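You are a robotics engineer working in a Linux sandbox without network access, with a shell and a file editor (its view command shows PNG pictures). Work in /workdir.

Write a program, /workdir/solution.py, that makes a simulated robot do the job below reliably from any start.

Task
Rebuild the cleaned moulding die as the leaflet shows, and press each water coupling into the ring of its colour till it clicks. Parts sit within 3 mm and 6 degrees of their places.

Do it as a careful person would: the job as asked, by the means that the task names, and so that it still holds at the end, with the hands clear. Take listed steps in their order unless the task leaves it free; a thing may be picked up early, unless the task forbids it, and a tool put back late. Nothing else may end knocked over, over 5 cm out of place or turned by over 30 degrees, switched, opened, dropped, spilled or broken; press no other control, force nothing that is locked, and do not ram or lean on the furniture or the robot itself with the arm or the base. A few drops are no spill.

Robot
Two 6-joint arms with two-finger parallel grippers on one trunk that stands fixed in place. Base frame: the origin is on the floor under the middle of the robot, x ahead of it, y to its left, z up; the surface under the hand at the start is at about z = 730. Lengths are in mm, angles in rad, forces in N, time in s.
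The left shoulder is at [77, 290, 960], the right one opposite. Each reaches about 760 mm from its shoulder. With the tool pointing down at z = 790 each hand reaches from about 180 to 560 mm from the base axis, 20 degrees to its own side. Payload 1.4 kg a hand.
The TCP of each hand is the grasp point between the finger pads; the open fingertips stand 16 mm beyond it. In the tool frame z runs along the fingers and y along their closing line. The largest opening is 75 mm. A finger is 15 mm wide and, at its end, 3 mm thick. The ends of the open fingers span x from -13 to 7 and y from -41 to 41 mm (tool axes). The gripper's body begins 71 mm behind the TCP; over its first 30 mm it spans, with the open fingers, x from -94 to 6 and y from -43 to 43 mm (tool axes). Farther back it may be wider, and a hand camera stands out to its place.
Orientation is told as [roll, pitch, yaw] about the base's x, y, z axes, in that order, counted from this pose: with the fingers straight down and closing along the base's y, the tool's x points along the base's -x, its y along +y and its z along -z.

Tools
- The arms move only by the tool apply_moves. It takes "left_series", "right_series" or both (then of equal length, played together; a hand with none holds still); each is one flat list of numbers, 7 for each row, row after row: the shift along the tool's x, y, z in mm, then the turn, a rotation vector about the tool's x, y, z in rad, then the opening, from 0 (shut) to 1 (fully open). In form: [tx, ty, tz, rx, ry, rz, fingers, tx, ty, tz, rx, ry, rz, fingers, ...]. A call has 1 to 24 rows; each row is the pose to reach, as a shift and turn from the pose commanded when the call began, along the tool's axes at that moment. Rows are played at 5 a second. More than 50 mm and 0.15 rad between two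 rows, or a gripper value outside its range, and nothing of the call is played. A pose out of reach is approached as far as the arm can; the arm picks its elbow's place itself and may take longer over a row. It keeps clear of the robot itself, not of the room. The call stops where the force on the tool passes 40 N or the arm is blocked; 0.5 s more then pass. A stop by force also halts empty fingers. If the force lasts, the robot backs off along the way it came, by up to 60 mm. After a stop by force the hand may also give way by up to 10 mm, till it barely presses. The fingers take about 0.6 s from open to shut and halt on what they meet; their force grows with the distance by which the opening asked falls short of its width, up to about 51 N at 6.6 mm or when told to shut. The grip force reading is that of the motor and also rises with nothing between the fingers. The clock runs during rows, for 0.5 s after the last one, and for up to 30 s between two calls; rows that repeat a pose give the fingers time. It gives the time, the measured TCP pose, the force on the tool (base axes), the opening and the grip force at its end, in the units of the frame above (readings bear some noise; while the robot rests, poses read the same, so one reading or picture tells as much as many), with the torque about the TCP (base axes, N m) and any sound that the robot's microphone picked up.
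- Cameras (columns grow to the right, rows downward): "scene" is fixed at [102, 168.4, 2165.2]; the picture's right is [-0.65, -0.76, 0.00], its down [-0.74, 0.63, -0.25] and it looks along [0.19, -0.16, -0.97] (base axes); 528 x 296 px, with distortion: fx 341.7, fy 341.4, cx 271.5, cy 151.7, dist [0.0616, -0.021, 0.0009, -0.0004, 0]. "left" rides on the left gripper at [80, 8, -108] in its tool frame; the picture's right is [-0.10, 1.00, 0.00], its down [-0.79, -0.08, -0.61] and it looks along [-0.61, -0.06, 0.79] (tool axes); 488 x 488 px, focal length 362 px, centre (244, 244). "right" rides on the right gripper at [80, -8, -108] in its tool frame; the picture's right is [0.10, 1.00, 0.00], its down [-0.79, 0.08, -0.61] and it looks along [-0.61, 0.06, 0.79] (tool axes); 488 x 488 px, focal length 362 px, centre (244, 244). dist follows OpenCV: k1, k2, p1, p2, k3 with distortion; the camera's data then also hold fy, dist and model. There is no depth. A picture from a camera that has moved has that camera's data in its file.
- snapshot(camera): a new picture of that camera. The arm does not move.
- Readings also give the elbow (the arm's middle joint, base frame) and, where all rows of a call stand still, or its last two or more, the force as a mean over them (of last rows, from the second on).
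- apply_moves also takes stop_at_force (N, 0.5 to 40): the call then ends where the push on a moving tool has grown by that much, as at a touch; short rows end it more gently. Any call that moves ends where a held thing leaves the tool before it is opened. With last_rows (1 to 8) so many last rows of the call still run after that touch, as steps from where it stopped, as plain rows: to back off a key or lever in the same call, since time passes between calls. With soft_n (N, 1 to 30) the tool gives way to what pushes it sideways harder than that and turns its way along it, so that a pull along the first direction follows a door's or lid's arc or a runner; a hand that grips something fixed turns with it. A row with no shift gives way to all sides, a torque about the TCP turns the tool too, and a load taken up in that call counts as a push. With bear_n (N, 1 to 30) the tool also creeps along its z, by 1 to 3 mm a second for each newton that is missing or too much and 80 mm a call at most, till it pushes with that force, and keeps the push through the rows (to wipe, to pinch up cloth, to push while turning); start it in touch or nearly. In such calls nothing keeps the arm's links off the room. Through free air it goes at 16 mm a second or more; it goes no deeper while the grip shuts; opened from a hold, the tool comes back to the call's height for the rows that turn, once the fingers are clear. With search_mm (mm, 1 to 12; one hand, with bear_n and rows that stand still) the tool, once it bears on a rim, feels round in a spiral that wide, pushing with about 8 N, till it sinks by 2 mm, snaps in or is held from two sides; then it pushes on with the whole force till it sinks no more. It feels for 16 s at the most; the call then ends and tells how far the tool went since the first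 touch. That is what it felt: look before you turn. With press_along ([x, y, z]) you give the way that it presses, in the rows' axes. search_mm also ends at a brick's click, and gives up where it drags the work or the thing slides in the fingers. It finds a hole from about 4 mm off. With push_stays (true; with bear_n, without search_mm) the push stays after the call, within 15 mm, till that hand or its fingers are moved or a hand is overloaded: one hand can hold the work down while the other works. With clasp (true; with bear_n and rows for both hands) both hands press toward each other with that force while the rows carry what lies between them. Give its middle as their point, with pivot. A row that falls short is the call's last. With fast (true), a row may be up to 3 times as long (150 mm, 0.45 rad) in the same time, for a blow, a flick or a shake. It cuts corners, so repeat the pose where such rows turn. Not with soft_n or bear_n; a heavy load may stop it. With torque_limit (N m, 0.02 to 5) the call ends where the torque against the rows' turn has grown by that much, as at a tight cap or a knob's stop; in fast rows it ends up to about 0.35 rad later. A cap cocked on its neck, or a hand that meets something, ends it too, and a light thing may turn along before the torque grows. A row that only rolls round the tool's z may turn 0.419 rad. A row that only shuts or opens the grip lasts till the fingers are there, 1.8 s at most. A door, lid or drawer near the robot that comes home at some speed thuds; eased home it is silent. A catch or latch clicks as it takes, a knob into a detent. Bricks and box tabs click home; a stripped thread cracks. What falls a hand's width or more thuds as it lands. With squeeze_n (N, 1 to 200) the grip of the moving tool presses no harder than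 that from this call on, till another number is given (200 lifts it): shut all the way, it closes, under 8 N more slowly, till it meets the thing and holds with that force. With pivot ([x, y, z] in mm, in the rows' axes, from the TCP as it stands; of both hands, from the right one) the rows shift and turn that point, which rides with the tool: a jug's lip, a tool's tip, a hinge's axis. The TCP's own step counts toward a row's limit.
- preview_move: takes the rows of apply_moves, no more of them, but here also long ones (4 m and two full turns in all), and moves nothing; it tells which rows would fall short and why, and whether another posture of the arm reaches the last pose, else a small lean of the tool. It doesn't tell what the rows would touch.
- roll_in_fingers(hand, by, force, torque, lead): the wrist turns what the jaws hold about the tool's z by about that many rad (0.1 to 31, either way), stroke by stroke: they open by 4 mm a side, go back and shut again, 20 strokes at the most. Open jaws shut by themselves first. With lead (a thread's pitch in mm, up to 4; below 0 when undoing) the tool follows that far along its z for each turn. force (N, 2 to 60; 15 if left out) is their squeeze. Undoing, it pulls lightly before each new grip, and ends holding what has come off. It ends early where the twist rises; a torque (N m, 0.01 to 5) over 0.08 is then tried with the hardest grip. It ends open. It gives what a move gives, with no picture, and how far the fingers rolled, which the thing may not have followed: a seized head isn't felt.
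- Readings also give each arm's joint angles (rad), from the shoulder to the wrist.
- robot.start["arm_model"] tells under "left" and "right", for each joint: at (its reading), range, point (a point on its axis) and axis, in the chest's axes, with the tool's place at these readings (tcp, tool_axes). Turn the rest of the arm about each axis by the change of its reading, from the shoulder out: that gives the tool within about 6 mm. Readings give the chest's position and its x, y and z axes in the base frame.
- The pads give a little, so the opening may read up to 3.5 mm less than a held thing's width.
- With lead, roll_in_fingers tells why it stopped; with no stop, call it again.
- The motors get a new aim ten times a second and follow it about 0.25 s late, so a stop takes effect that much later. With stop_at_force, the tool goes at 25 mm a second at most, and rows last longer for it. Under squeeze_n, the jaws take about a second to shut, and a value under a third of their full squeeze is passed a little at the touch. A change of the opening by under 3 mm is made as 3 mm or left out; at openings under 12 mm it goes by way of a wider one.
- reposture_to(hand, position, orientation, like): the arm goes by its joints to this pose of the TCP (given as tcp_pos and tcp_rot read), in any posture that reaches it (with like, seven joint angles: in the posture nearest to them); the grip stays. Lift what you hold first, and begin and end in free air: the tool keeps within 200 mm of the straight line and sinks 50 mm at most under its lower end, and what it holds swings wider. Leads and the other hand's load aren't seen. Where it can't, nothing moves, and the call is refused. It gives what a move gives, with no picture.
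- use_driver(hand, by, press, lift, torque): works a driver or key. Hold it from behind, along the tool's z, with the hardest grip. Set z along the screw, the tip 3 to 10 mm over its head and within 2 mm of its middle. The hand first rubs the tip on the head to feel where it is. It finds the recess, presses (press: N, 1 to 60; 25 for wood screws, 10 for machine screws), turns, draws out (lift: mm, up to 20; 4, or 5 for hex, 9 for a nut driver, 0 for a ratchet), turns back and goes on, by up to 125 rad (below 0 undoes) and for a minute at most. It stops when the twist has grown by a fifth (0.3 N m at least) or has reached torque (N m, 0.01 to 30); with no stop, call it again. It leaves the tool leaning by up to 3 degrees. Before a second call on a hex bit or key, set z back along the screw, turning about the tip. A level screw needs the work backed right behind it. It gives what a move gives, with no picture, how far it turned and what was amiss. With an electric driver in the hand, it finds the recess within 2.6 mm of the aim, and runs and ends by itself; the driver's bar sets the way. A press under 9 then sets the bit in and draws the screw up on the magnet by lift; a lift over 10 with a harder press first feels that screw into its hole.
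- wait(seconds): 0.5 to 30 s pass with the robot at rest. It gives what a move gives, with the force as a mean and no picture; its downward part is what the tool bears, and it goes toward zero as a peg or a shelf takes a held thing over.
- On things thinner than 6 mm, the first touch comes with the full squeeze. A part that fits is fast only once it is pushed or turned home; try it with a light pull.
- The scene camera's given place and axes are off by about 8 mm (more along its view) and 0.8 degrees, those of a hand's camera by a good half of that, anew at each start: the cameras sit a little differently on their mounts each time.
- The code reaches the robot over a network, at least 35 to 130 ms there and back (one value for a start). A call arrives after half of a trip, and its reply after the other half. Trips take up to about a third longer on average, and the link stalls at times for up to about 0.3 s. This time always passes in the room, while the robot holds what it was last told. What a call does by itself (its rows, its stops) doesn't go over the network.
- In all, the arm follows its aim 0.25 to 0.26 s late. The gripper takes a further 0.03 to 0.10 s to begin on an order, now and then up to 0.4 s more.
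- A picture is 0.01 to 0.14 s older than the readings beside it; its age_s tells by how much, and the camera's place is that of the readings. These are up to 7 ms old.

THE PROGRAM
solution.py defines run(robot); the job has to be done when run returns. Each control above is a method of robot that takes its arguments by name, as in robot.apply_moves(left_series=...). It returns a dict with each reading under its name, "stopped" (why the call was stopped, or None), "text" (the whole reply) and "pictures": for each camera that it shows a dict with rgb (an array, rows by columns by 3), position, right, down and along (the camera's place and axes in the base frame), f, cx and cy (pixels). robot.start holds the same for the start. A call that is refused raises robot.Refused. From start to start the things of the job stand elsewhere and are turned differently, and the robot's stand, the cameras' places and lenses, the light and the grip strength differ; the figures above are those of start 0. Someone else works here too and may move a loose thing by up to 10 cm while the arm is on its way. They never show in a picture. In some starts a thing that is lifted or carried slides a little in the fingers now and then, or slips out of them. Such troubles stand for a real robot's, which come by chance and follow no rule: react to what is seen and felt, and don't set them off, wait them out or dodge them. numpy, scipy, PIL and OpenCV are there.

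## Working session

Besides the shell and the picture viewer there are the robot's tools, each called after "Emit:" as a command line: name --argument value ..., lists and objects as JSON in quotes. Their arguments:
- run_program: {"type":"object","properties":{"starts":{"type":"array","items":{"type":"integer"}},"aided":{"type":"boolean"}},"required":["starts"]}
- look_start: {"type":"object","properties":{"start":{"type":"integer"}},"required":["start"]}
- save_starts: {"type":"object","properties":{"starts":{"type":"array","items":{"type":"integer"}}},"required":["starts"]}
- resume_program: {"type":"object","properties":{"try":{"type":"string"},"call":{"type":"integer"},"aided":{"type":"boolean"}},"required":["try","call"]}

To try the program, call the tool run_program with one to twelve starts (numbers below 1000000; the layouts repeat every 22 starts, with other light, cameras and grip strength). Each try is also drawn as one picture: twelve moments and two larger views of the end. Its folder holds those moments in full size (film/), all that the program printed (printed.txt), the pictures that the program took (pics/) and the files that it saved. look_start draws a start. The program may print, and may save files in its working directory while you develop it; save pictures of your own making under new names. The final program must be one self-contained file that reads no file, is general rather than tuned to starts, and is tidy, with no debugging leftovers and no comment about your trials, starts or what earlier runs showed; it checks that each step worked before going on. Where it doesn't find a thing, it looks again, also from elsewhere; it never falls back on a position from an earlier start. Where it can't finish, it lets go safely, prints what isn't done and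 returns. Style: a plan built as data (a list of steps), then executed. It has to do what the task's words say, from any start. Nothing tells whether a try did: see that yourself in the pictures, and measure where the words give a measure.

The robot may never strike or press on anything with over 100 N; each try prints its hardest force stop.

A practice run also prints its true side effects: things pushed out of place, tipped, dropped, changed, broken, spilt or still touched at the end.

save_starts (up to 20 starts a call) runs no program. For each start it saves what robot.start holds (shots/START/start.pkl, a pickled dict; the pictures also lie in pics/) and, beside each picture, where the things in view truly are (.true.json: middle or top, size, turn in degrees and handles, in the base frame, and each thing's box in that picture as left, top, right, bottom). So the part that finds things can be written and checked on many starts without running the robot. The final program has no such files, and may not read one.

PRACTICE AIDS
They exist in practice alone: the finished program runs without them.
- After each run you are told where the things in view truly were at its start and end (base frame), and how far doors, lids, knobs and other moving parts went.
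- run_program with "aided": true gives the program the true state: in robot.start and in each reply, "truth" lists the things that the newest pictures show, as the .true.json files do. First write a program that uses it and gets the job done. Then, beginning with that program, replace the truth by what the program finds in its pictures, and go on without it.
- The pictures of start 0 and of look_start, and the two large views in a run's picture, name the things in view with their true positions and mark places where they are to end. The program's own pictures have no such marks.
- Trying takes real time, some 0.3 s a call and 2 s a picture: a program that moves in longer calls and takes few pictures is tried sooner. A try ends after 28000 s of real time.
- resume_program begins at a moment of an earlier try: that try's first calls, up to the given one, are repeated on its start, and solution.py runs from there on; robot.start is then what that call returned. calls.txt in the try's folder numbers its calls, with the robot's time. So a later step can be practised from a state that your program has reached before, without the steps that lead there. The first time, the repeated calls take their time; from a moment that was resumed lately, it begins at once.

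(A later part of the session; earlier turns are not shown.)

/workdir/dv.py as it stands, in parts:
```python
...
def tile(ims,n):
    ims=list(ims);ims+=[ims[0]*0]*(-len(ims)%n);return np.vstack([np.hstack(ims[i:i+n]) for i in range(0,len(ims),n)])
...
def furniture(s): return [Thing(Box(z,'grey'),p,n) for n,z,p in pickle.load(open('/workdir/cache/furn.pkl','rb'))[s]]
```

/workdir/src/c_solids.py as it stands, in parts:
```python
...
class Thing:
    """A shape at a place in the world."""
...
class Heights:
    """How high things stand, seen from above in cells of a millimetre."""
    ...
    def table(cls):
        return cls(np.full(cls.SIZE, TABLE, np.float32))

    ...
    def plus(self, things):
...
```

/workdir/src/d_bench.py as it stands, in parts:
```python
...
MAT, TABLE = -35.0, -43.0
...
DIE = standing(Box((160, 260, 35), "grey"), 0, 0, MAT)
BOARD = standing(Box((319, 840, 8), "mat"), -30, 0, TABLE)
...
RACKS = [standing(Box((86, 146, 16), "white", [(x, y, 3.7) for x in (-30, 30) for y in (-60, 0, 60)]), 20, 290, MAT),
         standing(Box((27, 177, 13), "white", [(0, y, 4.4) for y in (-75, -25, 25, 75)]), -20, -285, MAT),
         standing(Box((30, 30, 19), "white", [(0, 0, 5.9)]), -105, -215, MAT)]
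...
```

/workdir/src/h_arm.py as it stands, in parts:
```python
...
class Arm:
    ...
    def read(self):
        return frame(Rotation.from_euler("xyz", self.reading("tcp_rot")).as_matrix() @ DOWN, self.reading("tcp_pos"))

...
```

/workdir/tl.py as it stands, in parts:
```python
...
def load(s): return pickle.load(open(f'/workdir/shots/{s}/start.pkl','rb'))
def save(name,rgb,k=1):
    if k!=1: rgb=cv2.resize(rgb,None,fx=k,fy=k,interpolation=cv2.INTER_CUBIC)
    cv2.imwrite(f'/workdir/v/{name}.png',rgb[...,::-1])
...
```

```bash
cd /workdir; cat src/g_votes.py src/g_wsearch.py src/h_arm.py
```

```text
# ------------------------------------------------------- colours seen in space

UNSEEN, FLOOR, OTHER = 0, 1, 2
COLOURS = {"grey": 3, "black": 4, "brass": 5, "copper": 6, "red": 7, "blue": 8}
MAT_COLOUR = np.array([68, 90, 95.5])
TINTS = [(FLOOR, -0.25, 0.06), (FLOOR, 0.15, -0.27), (FLOOR, 0.19, -0.36), (FLOOR, -0.34, -0.2), (3, -0.04, -0.02),
         (5, 0.17, -0.7), (5, -0.05, -0.65), (6, 0.45, -0.42), (7, 0.9, -0.15), (8, -0.35, 0.45)]


def balance(views):
    """Sets the colour gain of the views' camera from the mat."""
    x, y = combinations(steps(-180, 120, 10), steps(-410, 410, 10))
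    points = np.c_[x, y, 0 * x + MAT]
    seen = [sample(view.smooth, view.project(points[view.sees(points, [DIE] + RACKS)])) for view in views]
    views[0].lens.gain = MAT_COLOUR / np.median(np.vstack(seen), 0)


def silhouette(view, things):
    mask = np.zeros(view.lens.size, np.uint8)
    for thing in things:
        local = apply(inv(view.camera) @ thing.pose, thing.shape.edges[0])
        local = local[local[:, 2] > 20]
        if len(local) > 2:
            cv2.fillConvexPoly(mask, cv2.convexHull(np.rint(view.lens.project(local)).astype(np.int32)), 1)
    return cv2.dilate(mask, np.ones((5, 5), np.uint8)) > 0


def labels(view, plain=(), printed=()):
    """Each pixel's colour; grey counts for nothing on the plain things, nor any colour on the printed ones."""
    rgb = view.smooth * view.lens.gain.astype(np.float32)
    tone = np.log(rgb + 8)
    red, blue = tone[..., 0] - tone[..., 1], tone[..., 2] - tone[..., 1]
    nearest = np.argmin([(red - a) ** 2 + (blue - b) ** 2 for _, a, b in TINTS], 0)
    label = np.array([tint[0] for tint in TINTS], np.uint8)[nearest]
    label[(rgb.max(-1) < 46) & (label <= COLOURS["grey"])] = COLOURS["black"]
    label[silhouette(view, plain) & (label == COLOURS["grey"]) | silhouette(view, printed) & (label != FLOOR)] = OTHER
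    return label * (view.free > 0.5)


class Votes:
    """For each cell of space and each colour: how well the views agree that the colour is there."""

    def __init__(self, views, low, high, pitch, plain=(), printed=()):
        self.low, self.pitch = np.array(low, float), pitch
        self.size = np.ceil((np.array(high) - low) / pitch).astype(int) + 1
        packed = np.zeros(self.size[[2, 0, 1]], np.uint64)
        bits = np.uint64(1) << np.arange(9, dtype=np.uint64) * np.uint64(7)
        bits[UNSEEN] = 0
        for view in views:
            label, (cx, cy) = labels(view, plain, printed), view.lens.centre
            P = np.array([[view.lens.f, 0, cx], [0, view.lens.f, cy], [0, 0, 1]]) @ inv(view.camera)[:3]
            for k, layer in enumerate(packed):
                H = np.c_[P[:, 1] * pitch, P[:, 0] * pitch, P @ [*self.low[:2], self.low[2] + k * pitch, 1]]
                seen = cv2.warpPerspective(label, H, layer.shape[::-1], flags=cv2.WARP_INVERSE_MAP | cv2.INTER_NEAREST)
                depth = H[2, 0] * np.arange(layer.shape[1]) + H[2, 1] * np.arange(layer.shape[0])[:, None] + H[2, 2]
                layer += bits[seen * ((depth > 40) & (depth < 520))]
        counts = [(packed >> np.uint64(7 * i)).astype(np.uint8) & 127 for i in range(9)]
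        rest = 0.3 * sum(counts) + 1.2 * counts[FLOOR] + 1
        self.share = {name: (counts[i] / (0.7 * counts[i] + rest)).astype(np.float16) for name, i in COLOURS.items()}
        self.floor = (counts[FLOOR] / (sum(counts) + 0.5)).astype(np.float16)

    def cells(self, points):
        index = np.clip(np.rint((points - self.low) / self.pitch).astype(int), 0, self.size - 1)
        return index[..., 2], index[..., 0], index[..., 1]

    def agreement(self, shape, poses):
        """How well a shape at each pose is filled with its colours and has none of them round it."""
        scores = []
        for colour in set(shape.core[1]):
            inner, outer = (self.share[colour][self.cells(apply(poses, points[np.array(names) == colour]))]
                            for points, names in (shape.core, shape.halo))
            scores.append(inner.mean(-1, dtype=np.float32) - outer.mean(-1, dtype=np.float32))
        return (np.min(scores, 0) + np.mean(scores, 0)) / 2


def find_face(votes, width, height, xs, ys, headings):
    """The frame at the foot of a wide thing's near face, x pointing into it, and how clearly it stands out."""
    inner = [[5, y, 0] for y in steps(8 - width / 2, width / 2 - 8, 30)]
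    outer = [[-5, y, 0] for _, y, _ in inner]
    for x, side in zip(*combinations(steps(5, 45, 4), [-1, 1])):
        inner.append([x, side * (width / 2 - 5), height])
        outer.append([x, side * (width / 2 + 5), height])
    x, y, heading = combinations(xs, ys, headings)
    faces = frame(about(EZ, heading), np.c_[x, y, 0 * x + TABLE])
    contrast = (votes.floor[votes.cells(apply(faces, outer))] - votes.floor[votes.cells(apply(faces, inner))]).mean(1)
    return faces[contrast.argmax()], contrast.max()


def find_furniture(views):
    """The leaflet on its stand behind the mat and the case beside it, as far as they are there."""
    votes = Votes(views, [-300, -720, TABLE + 1], [420, 720, TABLE + 31], 3.0)
    wanted = [("leaflet", Box((297, 420, 4), "grey"), frame(turn(-LEAFLET_TILT * EY), [3, 0, 5]) @ frame(p=[148.5, 0, -2]),
               0, steps(120, 340, 4), steps(-400, 400, 5), steps(-0.4, 0.4, 0.025)),
              ("case", Box((226, 306, 30), "grey"), frame(p=[113, 0, 15]),
               30, steps(-140, 70, 5), steps(-560, -425, 4), steps(-0.3, 0.3, 0.025) - np.pi / 2)]
    found = []
    for name, shape, offset, *ranges in wanted:
        face, contrast = find_face(votes, 2 * shape.half[1], *ranges)
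        if contrast > 0.15:
            found.append(Thing(shape, face @ offset, name))
            fit_thing(found[-1], views, [DIE], (12, 9, 7, 5, 3, 2), [8, 8, 0.3, 0.001, 0.001, 0.02])
    return found


SURE = 0.66


def attitudes(shape):
    """Groups of ways in which a shape may rest on the bench, the likeliest first."""
    if isinstance(shape, Turned):
        headings = about(EZ, np.arange(20) * np.pi / 10)
        tilted = [np.concatenate([headings @ about(EY, tilt) for tilt in tilts])
                  for tilts in ([np.pi / 2], [0.3], [1.3, 1.9], [0.7, 1.0])]
        return [np.eye(3)[None], *tilted, DOWN[None]]
    headings = about(EZ, np.arange(16) * np.pi / 16)
    tilted = [R @ headings for R in turn(np.array([EX, EY, -EX, -EY]) * 0.33)]
    return [headings, *tilted, headings @ turn(EX * np.pi / 2), headings @ turn(EY * np.pi / 2)]


def twins(part):
    """Other names and poses that fill much the same space, so that only edges tell them from this one."""
    if isinstance(part.shape, Turned):
        turns = [DOWN]
    elif part.shape.holes:
        turns = [turn(EZ * np.pi / 2)]
    else:
        turns = [*about(EY, np.arange(1, 4) * np.pi / 2)]
    kin = [name for name in SHAPES if name != part.name and "pillar" in name and "pillar" in part.name]
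    return [(part.name, part.pose @ frame(R)) for R in turns] + [(name, part.pose) for name in kin]


def racked(shape):
    """Poses in those holes of the racks that take this shape."""
    if isinstance(shape, Box):
        return []
    stem = shape.z[shape.r.argmax()]
    return [frame(p=[*(rack.middle[:2] + (x, y)), max(MAT + rack.shape.height - stem, MAT + shape.height / 2)])
            for rack in RACKS for x, y, r in rack.shape.holes if r >= shape.r[1]]


def guesses(votes, shape, rotations, ground, count):
    """Resting poses, well apart, at which a shape agrees best with the colours seen."""
    colour = max(set(shape.core[1]) - {"brass"} or {"brass"})
    thick = cv2.blur(votes.share[colour].max(0).astype(np.float32), (2 * int(shape.half.min() / 4) + 1,) * 2)
    spots = np.argwhere(thick > 0.25)
    spots = spots[np.argsort(-thick[tuple(spots.T)])[:5000]] * votes.pitch + votes.low[:2]
    spots = np.c_[spots, np.zeros(len(spots))]
    skin = shape.skin(max(4.0, shape.reach / 3))
    batches = []
    for R in rotations:
        points = skin @ R.T
        under = points[points[:, 2] < points[:, 2].min() + 25]
        resting = frame(R, spots - ground.headroom(spots[:, None] + under)[:, None] * EZ)
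        scores = votes.agreement(shape, resting)
        best = np.argsort(-scores)[:300]
        batches.append((resting[best], scores[best]))
    poses, scores = joined(batches)
    chosen = []
    while len(chosen) < count and len(scores) and scores.max() > 0.06:
        chosen.append(poses[scores.argmax()])
        apart = norm(poses[:, :2, 3] - chosen[-1][:2, 3]) > 0.6 * shape.reach
        poses, scores = poses[apart], scores[apart]
    return chosen


def overlaps(thing, others):
    def inside(a, b):
        return (b.distance(apply(a.pose, a.shape.core[0])) < -0.5).mean() > 0.1

    return any(inside(thing, other) or inside(other, thing) for other in others
               if norm(other.middle - thing.middle) < other.shape.reach + thing.shape.reach)


class Search:
    """A search for parts in a region: colours suggest where they are, and edges decide."""

    def __init__(self, views, known, low, high):
        plain = RACKS + [STICKER]
        self.views, self.known, self.solid = views, known, [thing for thing in known if thing not in plain]
        self.votes = Votes(views, [*low, TABLE + 1], [*high, 42], 2.0, plain, self.solid)
        self.ground = Heights.table().plus([BOARD] + known)
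        self.narrowed = Heights(cv2.erode(self.ground.cells, np.ones((5, 5), np.uint8)))
        self.rivals, self.sure = [], []

    def judge(self, name, pose):
        """The part fitted from this pose, with its merit."""
        part, others = Thing(SHAPES[name], pose, name), self.known + self.sure
        tilt = 0.003 if abs(pose[2, 2]) > 0.9999 else 0.1
        count, share, _ = fit_thing(part, best_views(self.views, part, others, 7), others, (6, 4, 3, 2), [4, 4, 3, tilt, tilt, 0.2])
        skin = apply(part.pose, part.shape.skin(3.0))
        afloat = max(self.ground.headroom(skin), -self.narrowed.headroom(skin))
        afloat = min([afloat] + [norm(seat[:3, 3] - part.middle) for seat in racked(part.shape)])
        part.merit = (share * count / (count + 25) + 0.5 * min(self.votes.agreement(part.shape, part.pose), 0.45)
                      + 0.03 * (part.pose[2, 2] - np.clip(afloat - 1.5, 0, 5)) - 0.02)
        return part

    def weigh(self, name, pose):
        """The likeliest readings of what lies near this pose."""
        best, others = self.judge(name, pose), self.known + self.sure
        if best.merit < SURE:
            part, boxy = Thing(best.shape, pose), isinstance(best.shape, Box)
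            axis = pose[:3, np.abs(pose[2, :3]).argmax()] if boxy else EZ
            angles = steps(-1.5, 1.5, 0.14) if boxy else np.unique(steps(-0.3, 0.3, 0.15) * (abs(pose[2, 2]) < 1))
            span = steps(-0.42 * part.shape.reach, 0.42 * part.shape.reach, 2.1)
            pose = scan(part, best_views(self.views, part, others, 5), others, about(axis, angles),
                        np.column_stack(combinations(span, span, [0])))
            best = max(best, self.judge(name, pose), key=lambda part: part.merit)
        return [best] + [self.judge(*twin) for twin in twins(best) if best.merit > 0.4]

    def choose(self, wanted):
        chosen = []
        for part in sorted(self.rivals, key=lambda part: -part.merit):
            if sum(c.name == part.name for c in chosen) < wanted.count(part.name) and not overlaps(part, chosen + self.solid):
                chosen.append(part)
        return chosen

    def find(self, wanted):
        """The best reading for each name in a list, the surest first."""
        def complete(name):
            return sum(part.name == name for part in self.sure) == wanted.count(name)

        for rank in range(7):
            for name, shape in SHAPES.items():
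                if complete(name) or rank >= len(attitudes(shape)):
                    continue
                poses = [pose for pose in racked(shape) if rank == 0 and self.votes.agreement(shape, pose) > 0.1]
                patience = len(poses) + (8 if rank == 0 else 3)
                for pose in poses + guesses(self.votes, shape, attitudes(shape)[rank], self.narrowed, 16):
                    if patience > 0 and not complete(name) and not overlaps(Thing(shape, pose), self.sure):
                        tried = self.weigh(name, pose)
                        self.rivals += tried
                        patience -= max(part.merit for part in tried) < SURE
                        self.sure = [part for part in self.choose(wanted) if part.merit > SURE]
        return self.choose(wanted)


# -------------------------------------------------------------- moving an arm

ROWS_PER_CALL = 24
TREMBLE = 0.018 * np.array([0.6, 1, -1, 1, 1, 1])      # rad, a little more than the joints stick


class Trouble(Exception):
    """A step did not go as planned."""


class Arm:
    """One arm, moved in world coordinates through its calibration."""

    def __init__(self, robot, side, base):
        self.robot, self.side, self.sign = robot, side, 1 if side == "left" else -1
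        self.reply, self.chain = robot.start, Chain(robot.start, side)
        picture = robot.start["pictures"][side]
        self.lens = Lens(picture)
        self.cal = Calibration(self.chain, inv(self.read) @ picture_frame(picture), base)
        self.command, self.bias, self.trend = self.q, np.zeros(6), np.zeros(6)
        self.opening = OPENING

    def reading(self, name):
        return np.array(self.reply[f"{self.side}_{name}"], float)

    @property
    def read(self):
        return frame(Rotation.from_euler("xyz", self.reading("tcp_rot")).as_matrix() @ DOWN, self.reading("tcp_pos"))

    @property
    def q(self):
        return self.chain.inverse(self.read)

    @property
    def gap(self):
        return float(self.reading("finger_gap"))

    @property
    def tool(self):
        return self.cal.tool(self.q, self.trend)

    @property
    def aim(self):
        """Where the tool was last told to be."""
        return self.cal.tool(self.command - self.bias)

    @property
    def foot(self):
        return apply(self.cal.foot(self.cal.x), self.chain.shoulder)

    def radial(self, point):
        return np.arctan2(*(point - self.foot).T[1::-1])

    def rows(self, postures, opening):
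        moves = inv(self.chain.forward(self.command)) @ self.chain.forward(postures)
        table = np.c_[moves[:, :3, 3], turn_of(moves[:, :3, :3]), np.full(len(moves), opening / OPENING)]
        return {f"{self.side}_series": table.ravel().tolist()}

    def allows(self, tools):
        """Whether the robot would go through these frames without meeting itself."""
        text = self.robot.preview_move(**self.rows(self.cal.joints(np.array(tools)), self.opening))["text"]
        return "fall short" not in text

    def play(self, postures, **options):
        """Commands joint postures, one a row; gives the replies' text."""
        postures, text = np.asarray(postures), ""
        for first in range(0, len(postures), ROWS_PER_CALL):
            part, before = postures[first:first + ROWS_PER_CALL], self.q
            self.reply = self.robot.apply_moves(**self.rows(part, self.opening), **options)
            self.command, text = part[-1], text + self.reply["text"]
            self.trend = np.clip(self.trend + (self.q - before) / 0.003, -1, 1)
            if self.reply["stopped"]:
                self.command = self.q
                raise Trouble(f"the {self.side} arm {self.reply['stopped']}")
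            if "out of reach" in self.reply["text"]:
                self.resync()
                raise Trouble(f"the {self.side} arm fell short")
        return text

    def resync(self):
        """Makes the commanded pose the measured one."""
        self.reply = self.robot.reposture_to(
            hand=self.side, position=self.reading("tcp_pos").tolist(), orientation=self.reading("tcp_rot").tolist(),
            like=self.reading("joint angles").tolist())
        self.command = self.q

    def way(self, start, end, pace):
        """Postures along a line in joint space, at most pace mm apart."""
        ends = self.chain.forward(np.linspace(start, end, 9))
        moves = difference(ends[1:], ends[:-1])
        count = 8 * max(norm(moves[:, :3]).max() / pace, norm(moves[:, 3:]).max() / min(0.13, pace / 120))
        return np.linspace(start, end, int(max(count, np.abs(end - start).max() / 0.13)) + 2)[1:]

    def follow(self, tools, pace=40.0, rest=2, **options):
        """Moves through frames, resting for some rows at each."""
        postures = [self.command]
        for q in self.cal.joints(np.array(tools)) + self.bias:
            postures += [*self.way(postures[-1], q, pace)] + [q] * rest
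        return self.play(postures[1:], **options)

    def slide(self, tool, pace=6.0, rest=1, **options):
        """Moves along a straight line."""
        start = self.aim
        move = difference(tool, start)
        count = int(max(norm(move[:3]) / pace, norm(move[3:]) / 0.05)) + 1
        shares = np.minimum(np.arange(1, count + rest + 1) / count, 1)[:, None]
        return self.play(self.cal.joints(nudged(start, shares * move)) + self.bias, **options)

    def tremble(self, tool):
        """Comes to rest at a frame with a dying shake, which frees the joints from their friction."""
        q = self.cal.joints(tool)
        swings = np.repeat(np.linspace(1, 0, 10) * (-1.0) ** np.arange(10), 2)
        self.play(q + self.bias + swings[:, None] * TREMBLE)
        self.trend = np.zeros(6)

    def grip(self, opening, rows=5, **options):
        self.opening = float(np.clip(opening, 0, OPENING))
        return self.play([self.command] * rows, **options)

    def look(self):
        picture = self.robot.snapshot(camera=self.side)["pictures"][self.side]
        mount = self.cal.mount()
        return View(picture["rgb"], self.lens, self.tool @ mount, self.lens.free(mount, self.gap))

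    def can_reach(self, tools, least=0.05):
        """Whether the joints have room at these frames and the hand is clear of the robot's trunk."""
        points = apply(inv(self.cal.base) @ tools, [[0, 0, 0], [95, 0, -115], [-100, 0, -50], [-44, 0, -240]])
        clear = (points[..., 0] > [170, 85, 85, 130]) & (norm(points[..., :2] - self.chain.shoulder[:2]) > 100)
        return (self.cal.margin(tools) > least) & clear.all(-1)

    def route(self, tool, heights, load=np.zeros((0, 3))):
        """Frames to pass on the way to a frame: up, across and down, no higher than needed."""
        start, points = self.aim, np.vstack([hand_points(max(self.opening, self.gap), self.cal.mount()), load])
        middle = frame(tool_axes(self.radial(tool[:3, 3]), 0.15), self.foot + 330 * unit(tool[:3, 3] * [1, 1, 0] - self.foot * [1, 1, 0]))
        for level in (-20, 5, 30, 55, 80, 105, 130, 160):
            up, over = (shifted(T, max(level - T[2, 3], 0) * EZ) for T in (start, tool))
            middle[2, 3] = max(level, 100)
            for across in ([up, over], [up, middle, over]):
                corners = self.cal.joints(np.array(across))
                passed = self.cal.tool(np.vstack([np.linspace(a, b, 40) for a, b in zip(corners, corners[1:])]))
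                if self.can_reach(passed[1:], 0.0).all() and heights.headroom(apply(passed, points)).min() > 12:
                    frames = [start, *across, tool]
                    return [b for a, b in zip(frames, frames[1:]) if np.abs(a - b).max() > 1e-6]
        return None
```

```bash
cd /workdir; cat src/i_look.py survey_run.py dv.py evald.py tl.py recal.py; ls runs; ls cache | head -80
```

```text
# ---------------------------------------------------------- where to look from

def viewpoints(arm, targets, distances, heights, leans=(-0.25, 0.0, 0.25, 0.5), rolls=(0.0,), room=25):
    """Tool frames in reach and clear of things that put one of the targets before the fingertips."""
    targets = np.atleast_2d(targets)
    index, distance, yaw, lean, roll = combinations(np.arange(len(targets)), distances, np.linspace(-1.5, 1.5, 9), leans, rolls)
    axes, mount = tool_axes(arm.radial(targets[index]) + yaw, lean, roll), arm.cal.mount()
    spot = mount[:3, 3] + distance[:, None] * (mount[:3, :3] @ unit([0, -0.28, 1]))
    tools = frame(axes, targets[index] - (axes @ spot[..., None])[..., 0])
    tools = tools[arm.can_reach(tools, 0.1)]
    return tools[heights.headroom(apply(tools, hand_points(OPENING, mount)[::3])) > room]


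def sight(arm, tools, points, heights):
    """For each frame and point: how sharply the camera would see it, and from which direction."""
    cameras = tools @ arm.cal.mount()
    local = apply(inv(cameras), points)
    rays = cameras[:, None, :3, 3] - points
    sharp = sample(arm.lens.free(arm.cal.mount(), OPENING), arm.lens.project(local * [1.08, 1.08, 1])) * (local[..., 2] > 60)
    rays, distance = unit(rays), norm(rays)
    for along in (6, 14, 24, 36, 50, 70, 95):
        passing = points + along * rays
        sharp = sharp * (passing[..., 2] > heights.at(passing))
    return sharp * np.clip(rays[..., 2] * 2.5 - 0.5, 0, 1) * 250 / np.maximum(distance, 200), rays


def tour(arm, tools, points, heights, count, earlier=()):
    """Yields frames, one after the other, that add most to seeing the points from many sides."""
    sharp, rays = sight(arm, tools, points, heights)
    worth = sharp.copy()

    def discount(seen, directions):
        alike = np.exp(((rays * directions).sum(-1) - 1) / 0.09)
        worth[:] *= 1 - np.minimum(seen, 1) * (0.35 + 0.6 * alike)

    for view in earlier:
        discount(view.sees(points) * 250 / norm(view.eye - points), unit(view.eye - points))
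    for _ in range(min(count, len(tools))):
        travel = np.abs(arm.cal.joints(tools) - arm.command).max(1)
        best = np.argmax(worth.sum(1) * (1 - 0.06 * travel))
        yield tools[best]
        discount(sharp[best], rays[best])
        worth[best] = 0
import pickle,time
np.set_printoptions(precision=2,suppress=True,linewidth=170)
def unknown_heights():
    x=Heights.CORNER[0]+np.arange(Heights.SIZE[0])[:,None];y=Heights.CORNER[1]+np.arange(Heights.SIZE[1])
    return Heights(np.maximum(50,np.minimum(TABLE+(x-115)*1.96,230)*(np.abs(y)<330)).astype(np.float32))
def go(arm,T,H):
    r=arm.route(T,H)
    if r is None or not arm.allows(r): print('no route',r is None,T[:3,3]);return False
    arm.follow(r);return True
def run(robot):
    t0=time.time();base=frame(p=[-428,-20,-773]);arms=[Arm(robot,s,base) for s in ('left','right')];views=[];truth={}
    snap=robot.snapshot
    def spy(**k):
        r=snap(**k)
        for t in r.get('truth') or []: truth[t['name']+str([round(x/4) for x in t['centre']])]=t
        return r
    class R:
        def __getattr__(s,n): return spy if n=='snapshot' else getattr(robot,n)
    H=unknown_heights();floor=Heights(np.full(Heights.SIZE,TABLE,np.float32)).plus([BOARD,DIE])
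    go(arms[1],frame(tool_axes(-0.5,.1),apply(base,[280,-470,930])),H)
    for a in arms:
        a.robot=R();a.cal.base=base;mine=[]
        def keep(v,tag):
            v.tag=tag;v.q=a.q;v.trend=a.trend;v.side=a.side;v.gap=a.gap;mine.append(v);views.append(v)
        for i,(d,yaw,lean,roll) in enumerate([(400,.3,.3,0),(300,1.1,.1,.25),(280,.5,.55,0),(290,-.8,.1,-.3),(270,-.5,.5,.3),(280,.2,-.15,0),(280,1.,.3,-.35)]):
            t=np.array([0,15*a.sign,0.]);C=viewpoints(a,t,[d-40,d,d+40],H,np.arange(-.2,.7,.1),[roll*a.sign],40 if i==0 else 25)
            want=tool_axes(a.radial(t)+yaw*a.sign,lean,roll*a.sign)
            cost=norm(turn_of(C[:,:3,:3]@want.T))+np.abs(norm((C@a.cal.mount())[:,:3,3]-t)-d)/200
            if not any(go(a,T,H) for T in C[np.argsort(cost)[:4]]): continue
            v=a.look();c0=v.camera;cov=find_die(v);keep(v,'die')
            if cov is None: print('nodie',a.side,i);continue
            if not any(b.cal.samples for b in arms):
                d=v.camera@inv(c0);g=v.ground([244,150],0);y=turn_of(d[:3,:3])[2];base=frame(turn(EZ*y),g*[1,1,0])@frame(p=-apply(inv(d),g)*[1,1,0])@base;a.cal.base=base
            a.cal.learn(a.q,a.trend,v.camera,cov)
        m=a.cal.mount();f=View(np.mean([v.rgb for v in mine],0),a.lens,m,np.ones(a.lens.size,np.float32));n,sh,cov=align_camera(f,finger_outline(),(8,5,3,2,2),(3,.01))
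        a.cal.learn_mount(f.camera,cov);print(a.side,n)
        base=a.cal.foot(a.cal.x) 
        x,y=combinations(np.arange(-220,215,30),np.arange(-30,520,30)*a.sign);P=np.c_[x,y,0*x];P[:,2]=floor.at(P)+10;P=P[(np.abs(x)>80)|(np.abs(y)>130)]
        C=viewpoints(a,P[::7],[270,340],H)
        for T in tour(a,C,P,floor,12):
            if go(a,T,H): keep(a.look(),'survey')
        go(a,frame(tool_axes(0.5*a.sign,.1),apply(base,[280,470*a.sign,930])),H)
    A={a.side:a for a in arms}
    pickle.dump(dict(views=[dict(rgb=v.rgb,camera=A[v.side].cal.tool(v.q,v.trend)@A[v.side].cal.mount(),mount=A[v.side].cal.mount(),side=v.side,tag=v.tag,gap=v.gap,fit=v.camera) for v in views],truth=list(truth.values()),cal={a.side:(a.cal.base,a.cal.x,a.cal.nominal) for a in arms},start=dict(robot.start)),open('survey.pkl','wb'))
    print('t',round(time.time()-t0),len(truth))
import glob as _g
for _f in sorted(_g.glob('/workdir/src/[a-w]_*.py')): exec(compile(open(_f).read(),_f,'exec'))
import pickle,tl,time,sys
from tl import save
np.set_printoptions(precision=3,suppress=True,linewidth=170)
def proj(T,P,f=361.6): d=apply(inv(T),P);return 244+f*d[...,:2]/d[...,2:]
def tile(ims,n):
    ims=list(ims);ims+=[ims[0]*0]*(-len(ims)%n);return np.vstack([np.hstack(ims[i:i+n]) for i in range(0,len(ims),n)])
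def survey_of(s):
    S=pickle.load(open(sorted(_g.glob(f'/workdir/runs/*_start{s}/survey.pkl'))[-1],'rb'));V=[];LL={k:Lens(S['start']['pictures'][k]) for k in ('left','right')}
    for v in S['views']:
        lens=LL[v['side']];w=View(v['rgb'],lens,v['camera'],lens.free(v['mount'],v['gap']));w.side=v['side'];w.tag=v['tag'];V.append(w)
    S['cals']={}
    for side,(b,x,n) in S['cal'].items():
        c=Calibration(Chain(S['start'],side),n,b);c.x=x;S['cals'][side]=c
    d=np.mean([inv(c.foot(c.x))[:2,3] for c in S['cals'].values()],0);die=np.round((d-[28,20])/50)*50+[28,20];S['die']=die;S['d']=d
    for t in S['truth']: t['p']=np.array(t['centre'],float)-[die[0],die[1],773]
    return S,V
def mosaic(V,z,x0,x1,y0,y1,k):
    xs=np.arange(x1,x0,-1/k);O=[];N=[]
    for i in range(0,len(xs),60):
        X,Y=np.meshgrid(xs[i:i+60],np.arange(y1,y0,-1/k),indexing='ij');P=np.stack([X,Y,0*X+z],-1).astype(np.float32);A=[];n=0
        for v in V:
            px=v.project(P).astype(np.float32);im=cv2.remap(v.rgb,px,None,cv2.INTER_LINEAR);ok=(cv2.remap(v.free,px,None,cv2.INTER_LINEAR)>.99)&(unit(v.eye-P)[...,2]>.55);im[~ok]=255;A.append(im);n=n+ok
        A=np.sort(np.array(A),0);O.append(np.take_along_axis(A,(np.maximum(n-1,0)//2)[None,...,None],0)[0]*(n>0)[...,None].astype(np.uint8));N.append(n)
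    return np.vstack(O),np.vstack(N)
def crop(v,c,size=50,k=5,up=None):
    "view re-aimed at c; size mm across"
    z=unit(c-v.eye);u=EZ if up is None else up;x=unit(cross(z,u));y=cross(z,x);t=(np.arange(size*k)-size*k/2)/k
    P=c+t[None,:,None]*x+t[:,None,None]*y
    im=cv2.remap(v.rgb,v.project(P).astype(np.float32),None,cv2.INTER_CUBIC)
    def to(Q):
        d=Q-v.eye;d=d*(norm(c-v.eye)/(d@z))[:,None];return np.c_[d@x,d@y]*k+size*k/2
    return im,to
def dots(im,px,col=(0,255,0)):
    for p in np.rint(px).astype(int):
        if 0<=p[0]<im.shape[1]-1 and 0<=p[1]<im.shape[0]-1: im[p[1]:p[1]+2,p[0]:p[0]+2]=col
    return im
def bright(im,g=.7): return (255*(im/255.)**g).astype(np.uint8)
def survey(s):
    S,V=survey_of(s);C,X=pickle.load(open(f'/workdir/cache/cam{s}.pkl','rb'))
    for v,c in zip(V,C): v.camera=c
    for k in X: balance([v for v in V if v.side==k])
    for k in X: S['cals'][k].x=X[k]
    S['truth']=[t for t in S['truth'] if any(k in t['name'] for k in ('insert','pin','pillar','lock b','sprue','coupling'))]
    return S,V
def true_pose(t,flip=0):
    return t['p']
def truth(s): return [Thing(SHAPES[n],p,n) for n,p in pickle.load(open(f'/workdir/cache/true{s}.pkl','rb'))]
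def furniture(s): return [Thing(Box(z,'grey'),p,n) for n,z,p in pickle.load(open('/workdir/cache/furn.pkl','rb'))[s]]
exec(open('dv.py').read())
WANT={"copper insert":1,"brass insert":1,"steel insert":1,"lock block":2,"sprue bush":1,"blue water coupling":2,"red water coupling":2,"guide pillar":3,"thick guide pillar":1,"tall core pin":3,"short core pin":3}
def err(a,b):
    if isinstance(a.shape,Turned): ang=np.arccos(np.clip(a.pose[:3,2]@b.pose[:3,2],-1,1))
    else: ang=min(norm(turn_of(a.pose[:3,:3]@np.diag(d)@b.pose[:3,:3].T)) for d in ([1,1,1],[-1,-1,1]))
    return norm(a.middle-b.middle),np.degrees(ang)
if __name__=='__main__':
 for s in map(int,sys.argv[1:]):
    S,V=survey(s);T=truth(s);t=time.time();Q=Search(V,[DIE]+RACKS+furniture(s),[-226,-540],[250,540]);F=Q.find([k for k,n in WANT.items() for _ in range(n)]);o=[]
    for f in F:
        m=[x for x in T if x.name==f.name and norm(x.middle-f.middle)<12];d=f'{f.name[:11]}@{f.middle.round(0)} m{f.merit:.2f}'
        if not m: o+=['NEW '+d]*int(f.merit<.66)
        else:
            e=err(f,m[0]);T.remove(m[0])
            if e[0]>2 or e[1]>4: o.append(f'OFF {e[0]:.1f}mm {e[1]:.0f}deg '+d)
            elif f.merit<.66: o.append('weak '+d)
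    o+=[f'MISS {x.name} {x.middle.round(0)}' for x in T]
    rej=[r for r in sorted(Q.rivals,key=lambda r:-r.merit) if not any(norm(r.middle-f.middle)<15 for f in F)]
    print(s,len(F),f'{time.time()-t:.0f}s','best false',[(r.name[:9],r.middle.round(0).tolist(),round(float(r.merit),2)) for r in rej[:1]],*['\n    '+x for x in o],flush=True)
    pickle.dump([(f.name,f.pose) for f in F],open(f'cache/found{s}.pkl','wb'))
import pickle, cv2, numpy as np, json
def load(s): return pickle.load(open(f'/workdir/shots/{s}/start.pkl','rb'))
def save(name,rgb,k=1):
    if k!=1: rgb=cv2.resize(rgb,None,fx=k,fy=k,interpolation=cv2.INTER_CUBIC)
    cv2.imwrite(f'/workdir/v/{name}.png',rgb[...,::-1])
def project(p,P):
    P=np.asarray(P,float); d=P-p['position']
    x=d@p['right'];y=d@p['down'];z=d@p['along']
    x=x/z;y=y/z
    if 'dist' in p:
        k1,k2,p1,p2,k3=p['dist'];r2=x*x+y*y;f=1+k1*r2+k2*r2**2+k3*r2**3
        x,y=x*f+2*p1*x*y+p2*(r2+2*x*x),y*f+p1*(r2+2*y*y)+2*p2*x*y
    return np.stack([p['cx']+p['f']*x,p['cy']+p.get('fy',p['f'])*y],-1)
def ortho(p,z,x0,x1,y0,y1,k):
    X,Y=np.meshgrid(np.arange(x1,x0,-1/k),np.arange(y1,y0,-1/k),indexing='ij')
    uv=project(p,np.stack([X,Y,np.full_like(X,z)],-1)).astype(np.float32)
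    return cv2.remap(p['rgb'],uv[...,0],uv[...,1],cv2.INTER_CUBIC)
exec(open('dv.py').read())
out=landmarks()
for s in map(int,sys.argv[1:]):
    S,V=survey_of(s);rep=[]
    for side,c in S['cals'].items():
        W=[v for v in V if v.side==side];m=c.mount()
        for v in W:
            T=v.camera@inv(m);q=c.joints(T)
            for i in range(3): q=q+np.linalg.solve(c.chain.jacobian(q),np.kron(np.eye(2),c.foot(c.x)[:3,:3].T)@difference(T,c.tool(q)))
            v.q=q
        c.mounts=[(m,np.diag([3]*3+[500]*3))]
        for it,(re,sp) in enumerate((((7,5,3,2,2),(4,.012)),((3,2,2),(3,.01)))):
            c.samples=[];fit=c.fit;c.fit=lambda:0
            for v in W:
                v.camera=c.tool(v.q)@c.mount();n,sh,cov=align_camera(v,out,re,sp,[DIE]+RACKS)
                if n>60 and sh>.55: c.learn(v.q,np.zeros(6),v.camera,cov)
            del c.fit;c.fit()
        for v in W:
            c0=v.camera=c.tool(v.q)@c.mount();n,sh,cov=align_camera(v,out,(3,2,2),(.6,.002),[DIE]+RACKS)
            g=v.ground([244,150],MAT);rep.append((n,sh,norm(apply(v.camera@inv(c0),g)-g),1e3*norm(difference(v.camera,c0)[3:])))
    print(s,np.percentile(rep,[10,50,90,100],axis=0).T.round(1).tolist(),flush=True)
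    pickle.dump(([v.camera for v in V],{k:c.x for k,c in S['cals'].items()}),open(f'cache/cam{s}.pkl','wb'))
002_start1
003_start0
004_start0
005_start0
006_start0
007_start0
007_start1
007_start2
007_start3
008_start1
009_start0
010_start1
010_start10
010_start2
010_start3
010_start4
010_start5
010_start6
010_start7
010_start8
010_start9
011_start11
011_start12
011_start13
011_start14
011_start15
011_start16
011_start17
011_start18
011_start19
cam0.pkl
cam1.pkl
cam10.pkl
cam11.pkl
cam12.pkl
cam13.pkl
cam14.pkl
cam15.pkl
cam16.pkl
cam17.pkl
cam18.pkl
cam19.pkl
cam2.pkl
cam3.pkl
cam4.pkl
cam5.pkl
cam6.pkl
cam7.pkl
cam8.pkl
cam9.pkl
colours.pkl
found0.pkl
found1.pkl
found10.pkl
found11.pkl
found12.pkl
found13.pkl
found14.pkl
found15.pkl
found16.pkl
found17.pkl
found18.pkl
found19.pkl
found2.pkl
found3.pkl
found4.pkl
found5.pkl
found6.pkl
found7.pkl
found8.pkl
found9.pkl
furn.pkl
true0.pkl
true1.pkl
true10.pkl
true11.pkl
true12.pkl
true13.pkl
true14.pkl
true15.pkl
true16.pkl
true17.pkl
true18.pkl
true19.pkl
true2.pkl
true3.pkl
true4.pkl
true5.pkl
true6.pkl
true7.pkl
true8.pkl
true9.pkl
```

View /workdir/start0/pics/000_scene.png

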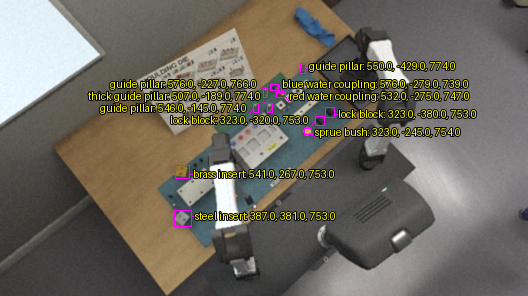

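View /workdir/start0/pics/000_left.png

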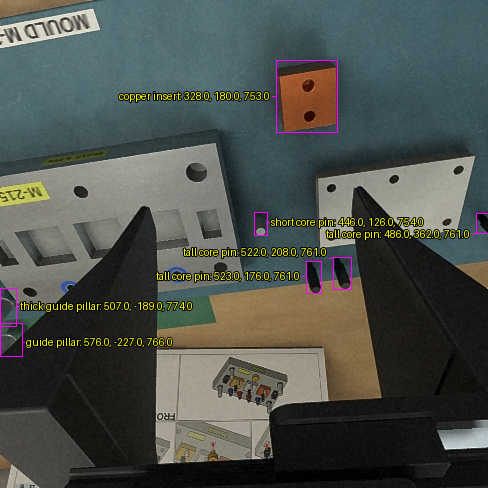

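```bash
cd /workdir; ls v | head -100; cat > lay.py <<'E'
exec(open('dv.py').read())
def found(s): return [Thing(SHAPES[n],p,n) for n,p in pickle.load(open(f'/workdir/cache/found{s}.pkl','rb'))]
COL={"copper insert":(230,120,60),"brass insert":(220,200,60),"steel insert":(190,190,200),"lock block":(90,60,90),"sprue bush":(255,230,120),"blue water coupling":(60,110,255),"red water coupling":(255,50,50),"guide pillar":(160,255,160),"thick guide pillar":(40,200,40),"tall core pin":(255,0,255),"short core pin":(255,255,255)}
def plan_view(things,furn,k=.7):
    H=Heights.table().plus([BOARD,DIE]+RACKS+furn);im=np.repeat(np.clip((H.cells-TABLE)*2+30,0,130)[...,None],3,2).astype(np.uint8)
    for t in things:
        m=Heights.table().plus([t]).cells>TABLE+.5;im[m]=COL[t.name]
    im=im[90:620,170:1260][::-1,::-1];return cv2.resize(im,None,fx=k,fy=k,interpolation=cv2.INTER_AREA)
if __name__=='__main__':
    ims=[]
    for s in map(int,sys.argv[1:]):
        im=plan_view(found(s),furniture(s));cv2.putText(im,str(s),(5,20),0,.7,(255,255,255),2);ims.append(im)
    save('lay',tile(ims,2))
E
python3 lay.py 0 1 2 3 4 5 6 7 8 9
```

```text
m.png
m2.png
o.png
o2.png
```

View /workdir/v/lay.png

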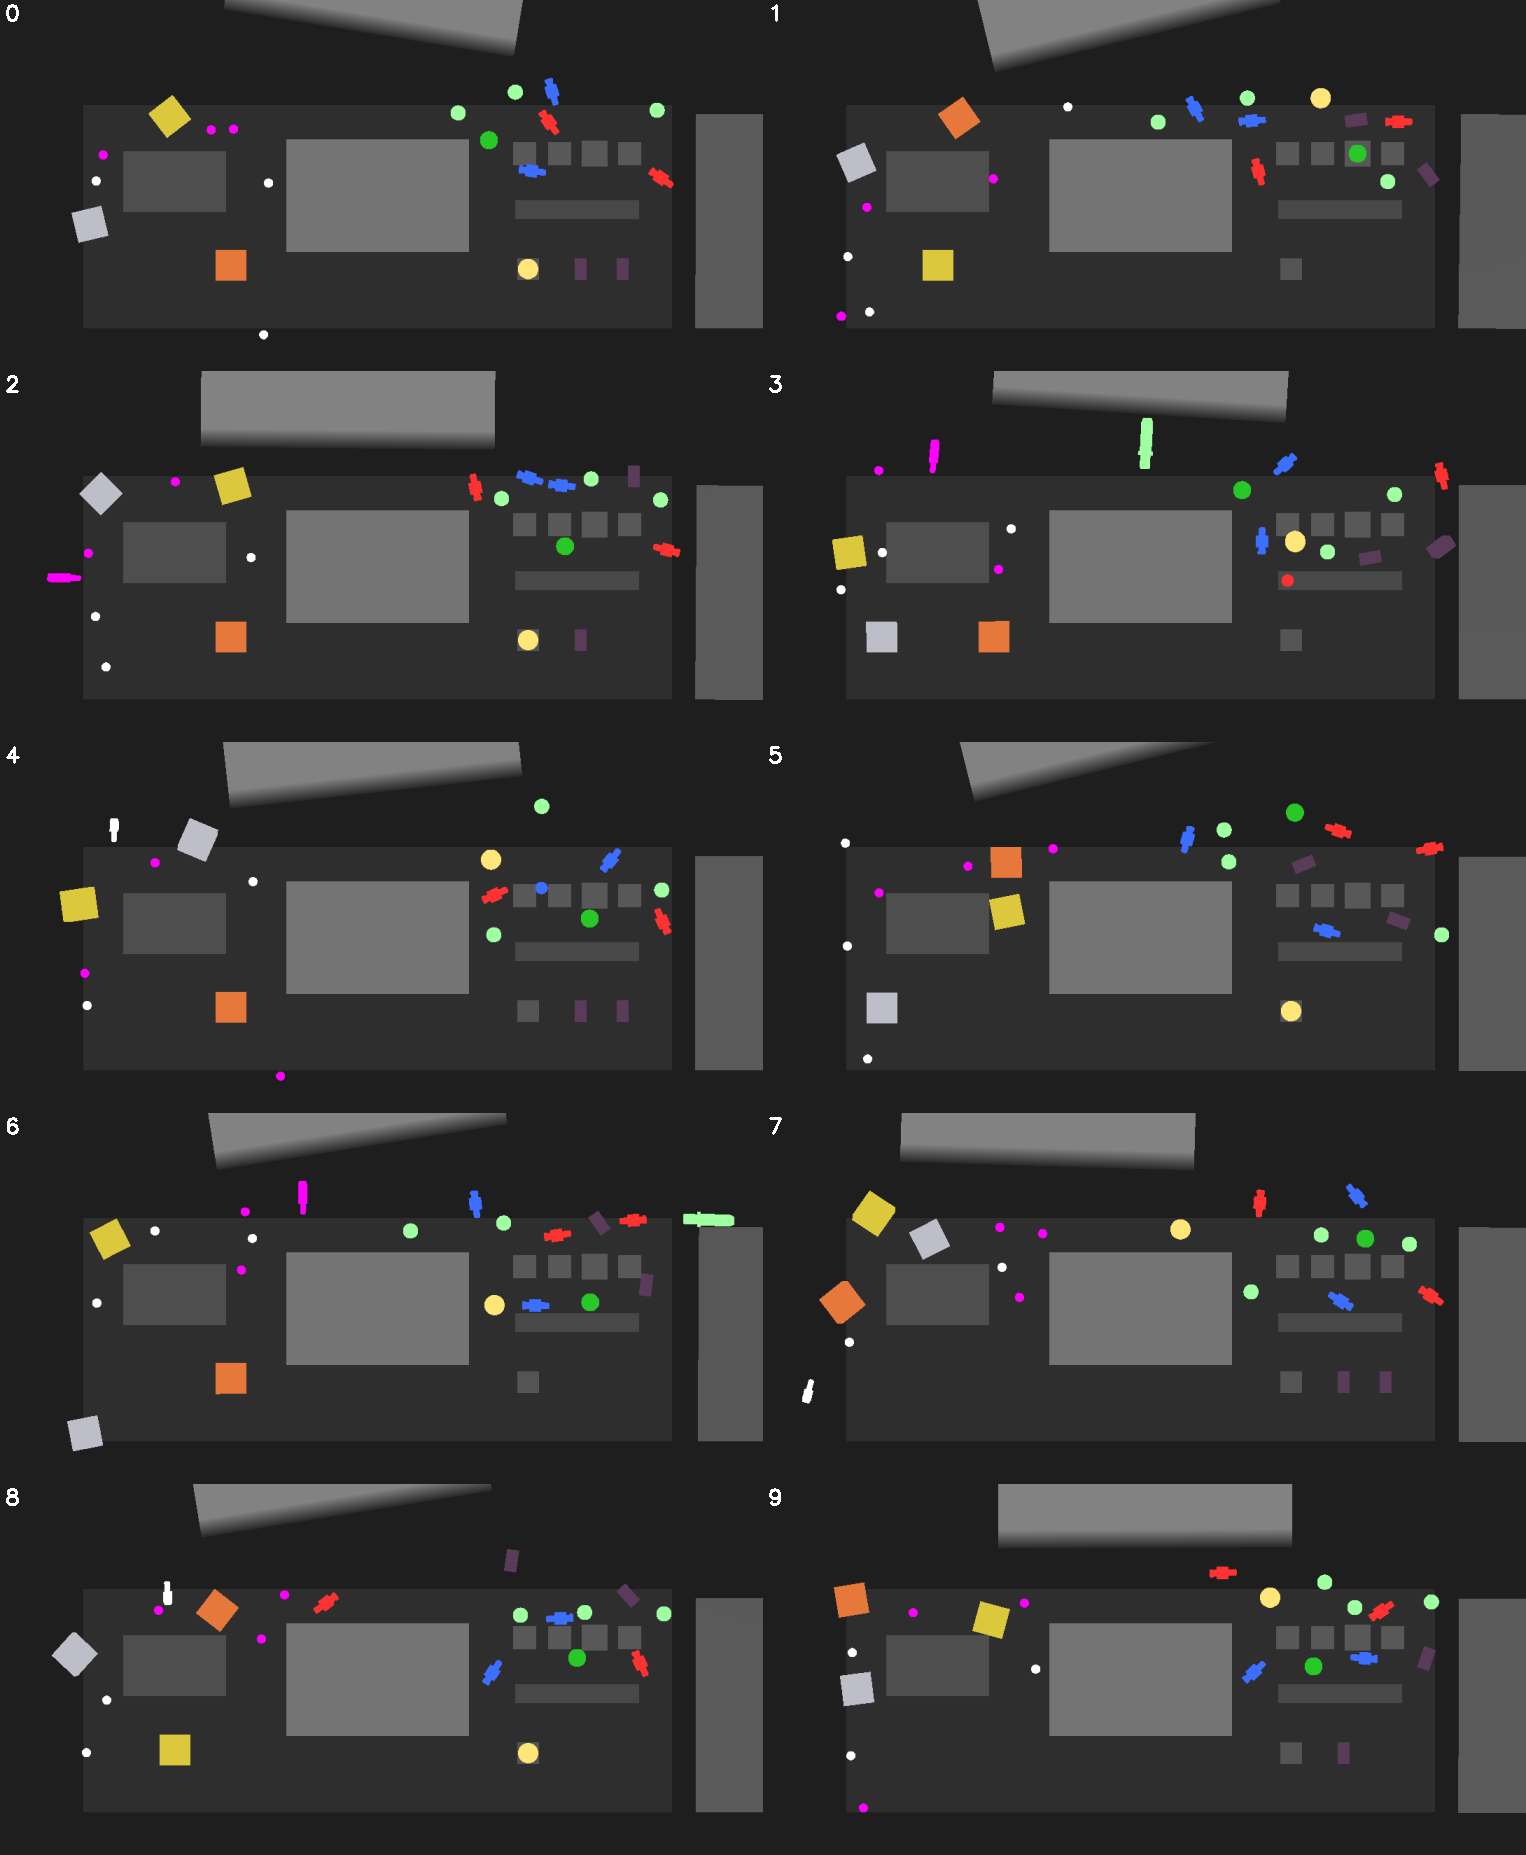

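```bash
cd /workdir; cat exp1.py; ls runs/007_start0 runs/011_start11 runs/011_start11/pics | head -50; head -c 2500 runs/007_start0/printed.txt; head -5 runs/011_start11/calls.txt | cut -c1-300; df -h /workdir | tail -1; du -sh runs
```

```text
import pickle,time
np.set_printoptions(precision=1,suppress=True,linewidth=170)
class A:
    def __init__(s,robot,side):
        s.robot=robot;s.side=side;s.r=robot.start;s.chain=Chain(robot.start,side);s.cmd=s.read;s.qc=s.q
    @property
    def read(s): return frame(Rotation.from_euler('xyz',s.r[s.side+'_tcp_rot']).as_matrix()@DOWN,s.r[s.side+'_tcp_pos'])
    @property
    def q(s): return s.chain.inverse(s.read)
    def play(s,qs,g=1,**kw):
        qs=np.array(qs)
        while len(qs):
            part,qs=qs[:24],qs[24:];rel=inv(s.cmd)@s.chain.forward(part)
            s.r=s.robot.apply_moves(**{s.side+'_series':np.c_[rel[:,:3,3],turn_of(rel[:,:3,:3]),[g]*len(rel)].ravel().tolist()},**kw)
            s.qc=part[-1];s.cmd=s.chain.forward(s.qc)
            if s.r['stopped'] or 'reach' in s.r['text']: print(s.r['text'][:200])
    def go(s,q,hold=2):
        n=int(np.abs(q-s.qc).max()/.05)+1;s.play(list(np.linspace(s.qc,q,n+1)[1:])+[q]*hold)
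def run(robot):
    log=[]
    for side,sg in (('left',1),('right',-1)):
        a=A(robot,side);q0=a.chain.inverse(frame(tool_axes(-sg*.6,.1),[420,sg*30,900]));a.go(q0)
        for d in list(range(0,25,3))+list(range(21,-25,-3))+list(range(-21,1,3)):
            a.play([q0+d*1e-3]);log.append((side,'ramp',d,(a.q-q0)*1e3,a.r['time']))
        rng=np.random.default_rng(0)
        for k in range(8):
            q1=q0+rng.uniform(-.05,.05,6);a.go(q1);e0=(a.q-q1)*1e3
            amp=np.linspace(1,0,12)[:,None]*(-1.)**np.arange(12)[:,None]*.018*np.array([.6,1,-1,1,1,1]) if k<4 else np.linspace(1,0,24)[:,None]*(-1.)**np.arange(24)[:,None]*.03*np.array([.6,1,-1,1,1,1])
            a.play(q1+(np.repeat(amp,2,0) if k<4 else amp));log.append((side,'dither',e0,(a.q-q1)*1e3,difference(a.read,a.cmd)[:3]))
        for k in range(14):
            a.play([a.chain.inverse(shifted(a.cmd,[0,0,-1.5]))]);log.append((side,'down',k,(a.q-a.qc)*1e3,difference(a.read,a.cmd)[:3]))
        a.go(a.chain.inverse(frame(tool_axes(0.3*sg),[300,400*sg,930])))
    with open('log.txt','w') as f:
        for l in log: print(*l,file=f)
runs/007_start0:
cal.pkl
calls.txt
film
film.png
pics
printed.txt
solution.py

runs/011_start11:
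calls.txt
film
film.png
pics
printed.txt
solution.py
survey.pkl

runs/011_start11/pics:
000_left.json
000_left.png
000_right.json
000_right.png
000_scene.json
000_scene.png
005_left.json
005_left.png
009_left.json
009_left.png
012_left.json
012_left.png
016_left.json
016_left.png
019_left.json
019_left.png
023_left.json
023_left.png
026_left.json
026_left.png
030_left.json
030_left.png
035_left.json
035_left.png
038_left.json
038_left.png
042_left.json
042_left.png
045_left.json
045_left.png
050_left.json
left 0 [11.269 50.197 -6.026  0.048  0.005 -0.047]
left 1 [8.444 0.484 3.814 0.017 0.012 0.003]
left 2 [-1.183  0.446  2.263  0.008  0.003 -0.003]
left 3 [-1.565 -1.097 -0.313 -0.002 -0.007  0.   ]
left 4 [ 0.929  1.296  0.378 -0.004  0.001  0.001]
left 5 [-0.218  0.427  0.208  0.    -0.002 -0.001]
left 6 [ 0.945  0.852 -0.184 -0.001 -0.001  0.001]
left 7 [ 0.737  0.349  1.013 -0.003  0.004  0.001]
left 8 [-1.413  0.438 -1.259  0.    -0.001 -0.   ]
left 9 [ 0.309 -0.158  0.688 -0.001  0.002 -0.   ]
left 10 [ 0.803  0.327 -0.211  0.001  0.002 -0.003]
left 11 [ 1.422  0.454  0.55   0.     0.003 -0.001]
left 12 [ 0.717 -0.305 -0.356  0.002  0.     0.001]
left 13 [ 0.624 -0.099  0.131  0.    -0.001 -0.   ]
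left 14 [ 0.326  0.805 -0.041 -0.     0.001  0.001]
left 15 [ 0.28   0.144 -0.648 -0.001  0.001  0.001]
left 16 [ 0.254 -0.281 -0.602  0.001 -0.002  0.001]
left 17 [-0.313 -0.55   0.016 -0.001 -0.     0.001]
left 18 [ 0.315  0.223  0.048  0.001  0.003 -0.   ]
left 19 [ 0.358  0.226 -0.209  0.001  0.     0.001]
left 20 [ 0.102 -0.395  0.348  0.001 -0.     0.001]
left 21 [-0.493 -0.551 -0.392  0.003  0.002 -0.   ]
left 22 [ 0.158  1.064 -1.054 -0.     0.002  0.003]
left 23 [ 0.028  0.002 -0.051 -0.    -0.001 -0.   ]
left 24 [ 0.284 -0.306  0.196 -0.     0.002  0.001]
left 25 [-1.01  -0.698 -0.058 -0.003 -0.001 -0.002]
left [ -0.01   0.     0.01   0.04   0.01  -0.05  -9.39 -24.06  -5.12   0.    -0.01   0.03  -6.38  -3.79   5.87  -0.01  -0.     0.  ]
right 0 [ 18.818 -33.293   7.467  -0.09    0.174   0.075]
right 1 [ 4.821 -1.999 -3.304  0.006 -0.013  0.002]
right 2 [ 0.624 -0.246 -3.616  0.008  0.009  0.011]
right 3 [ -7.879  -3.656 -14.978  -0.042   0.045   0.002]
right 4 [ 9.447 -4.079  1.294  0.021 -0.037  0.025]
right 5 [ 4.922  2.214  7.838  0.003 -0.02   0.002]
right 6 [-0.166 -3.042  0.749  0.005  0.001  0.004]
right 7 [ 1.522  1.073  2.175 -0.003 -0.005 -0.009]
right 8 [ 0.305  4.465  1.796 -0.    -0.01  -0.004]
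right 9 [ 0.401  1.837  1.558 -0.003 -0.003  0.004]
right 10 [-0.106  0.161  1.145  0.003 -0.002  0.   ]
right 11 [-9.848 -3.92  -8.243 -0.023  0.035 -0.002]
right 12 [-0.618  1.234 -1.643 -0.004  0.001 -0.001]
right 13 [-1.154 -0.673  1.457 -0.    -0.003 -0.002]
right 14 [ 2.099  0.405 -0.587  0.    -0.011 -0.006]
right 15 [ 0.583  1.981 -0.665  0.003  0.001  0.001]
right 16 [ 1.541  2.813  1.46  -0.002 -0.007 -0.001]
right 17 [ 0.056 -0.323 -0.005  0.    -0.001 -0.001]
right 18 [-7.764 -3.483 -9.862 -0.023  0.046  0.001]
right 19 [17.974 22.471 0.2 s preview_move
2 2.0 s apply_moves
3 2.1 s preview_move
4 4.3 s apply_moves
5 4.5 s snapshot
/dev/vda        252G  2.7G   79G   4% /
1.3G	runs
```

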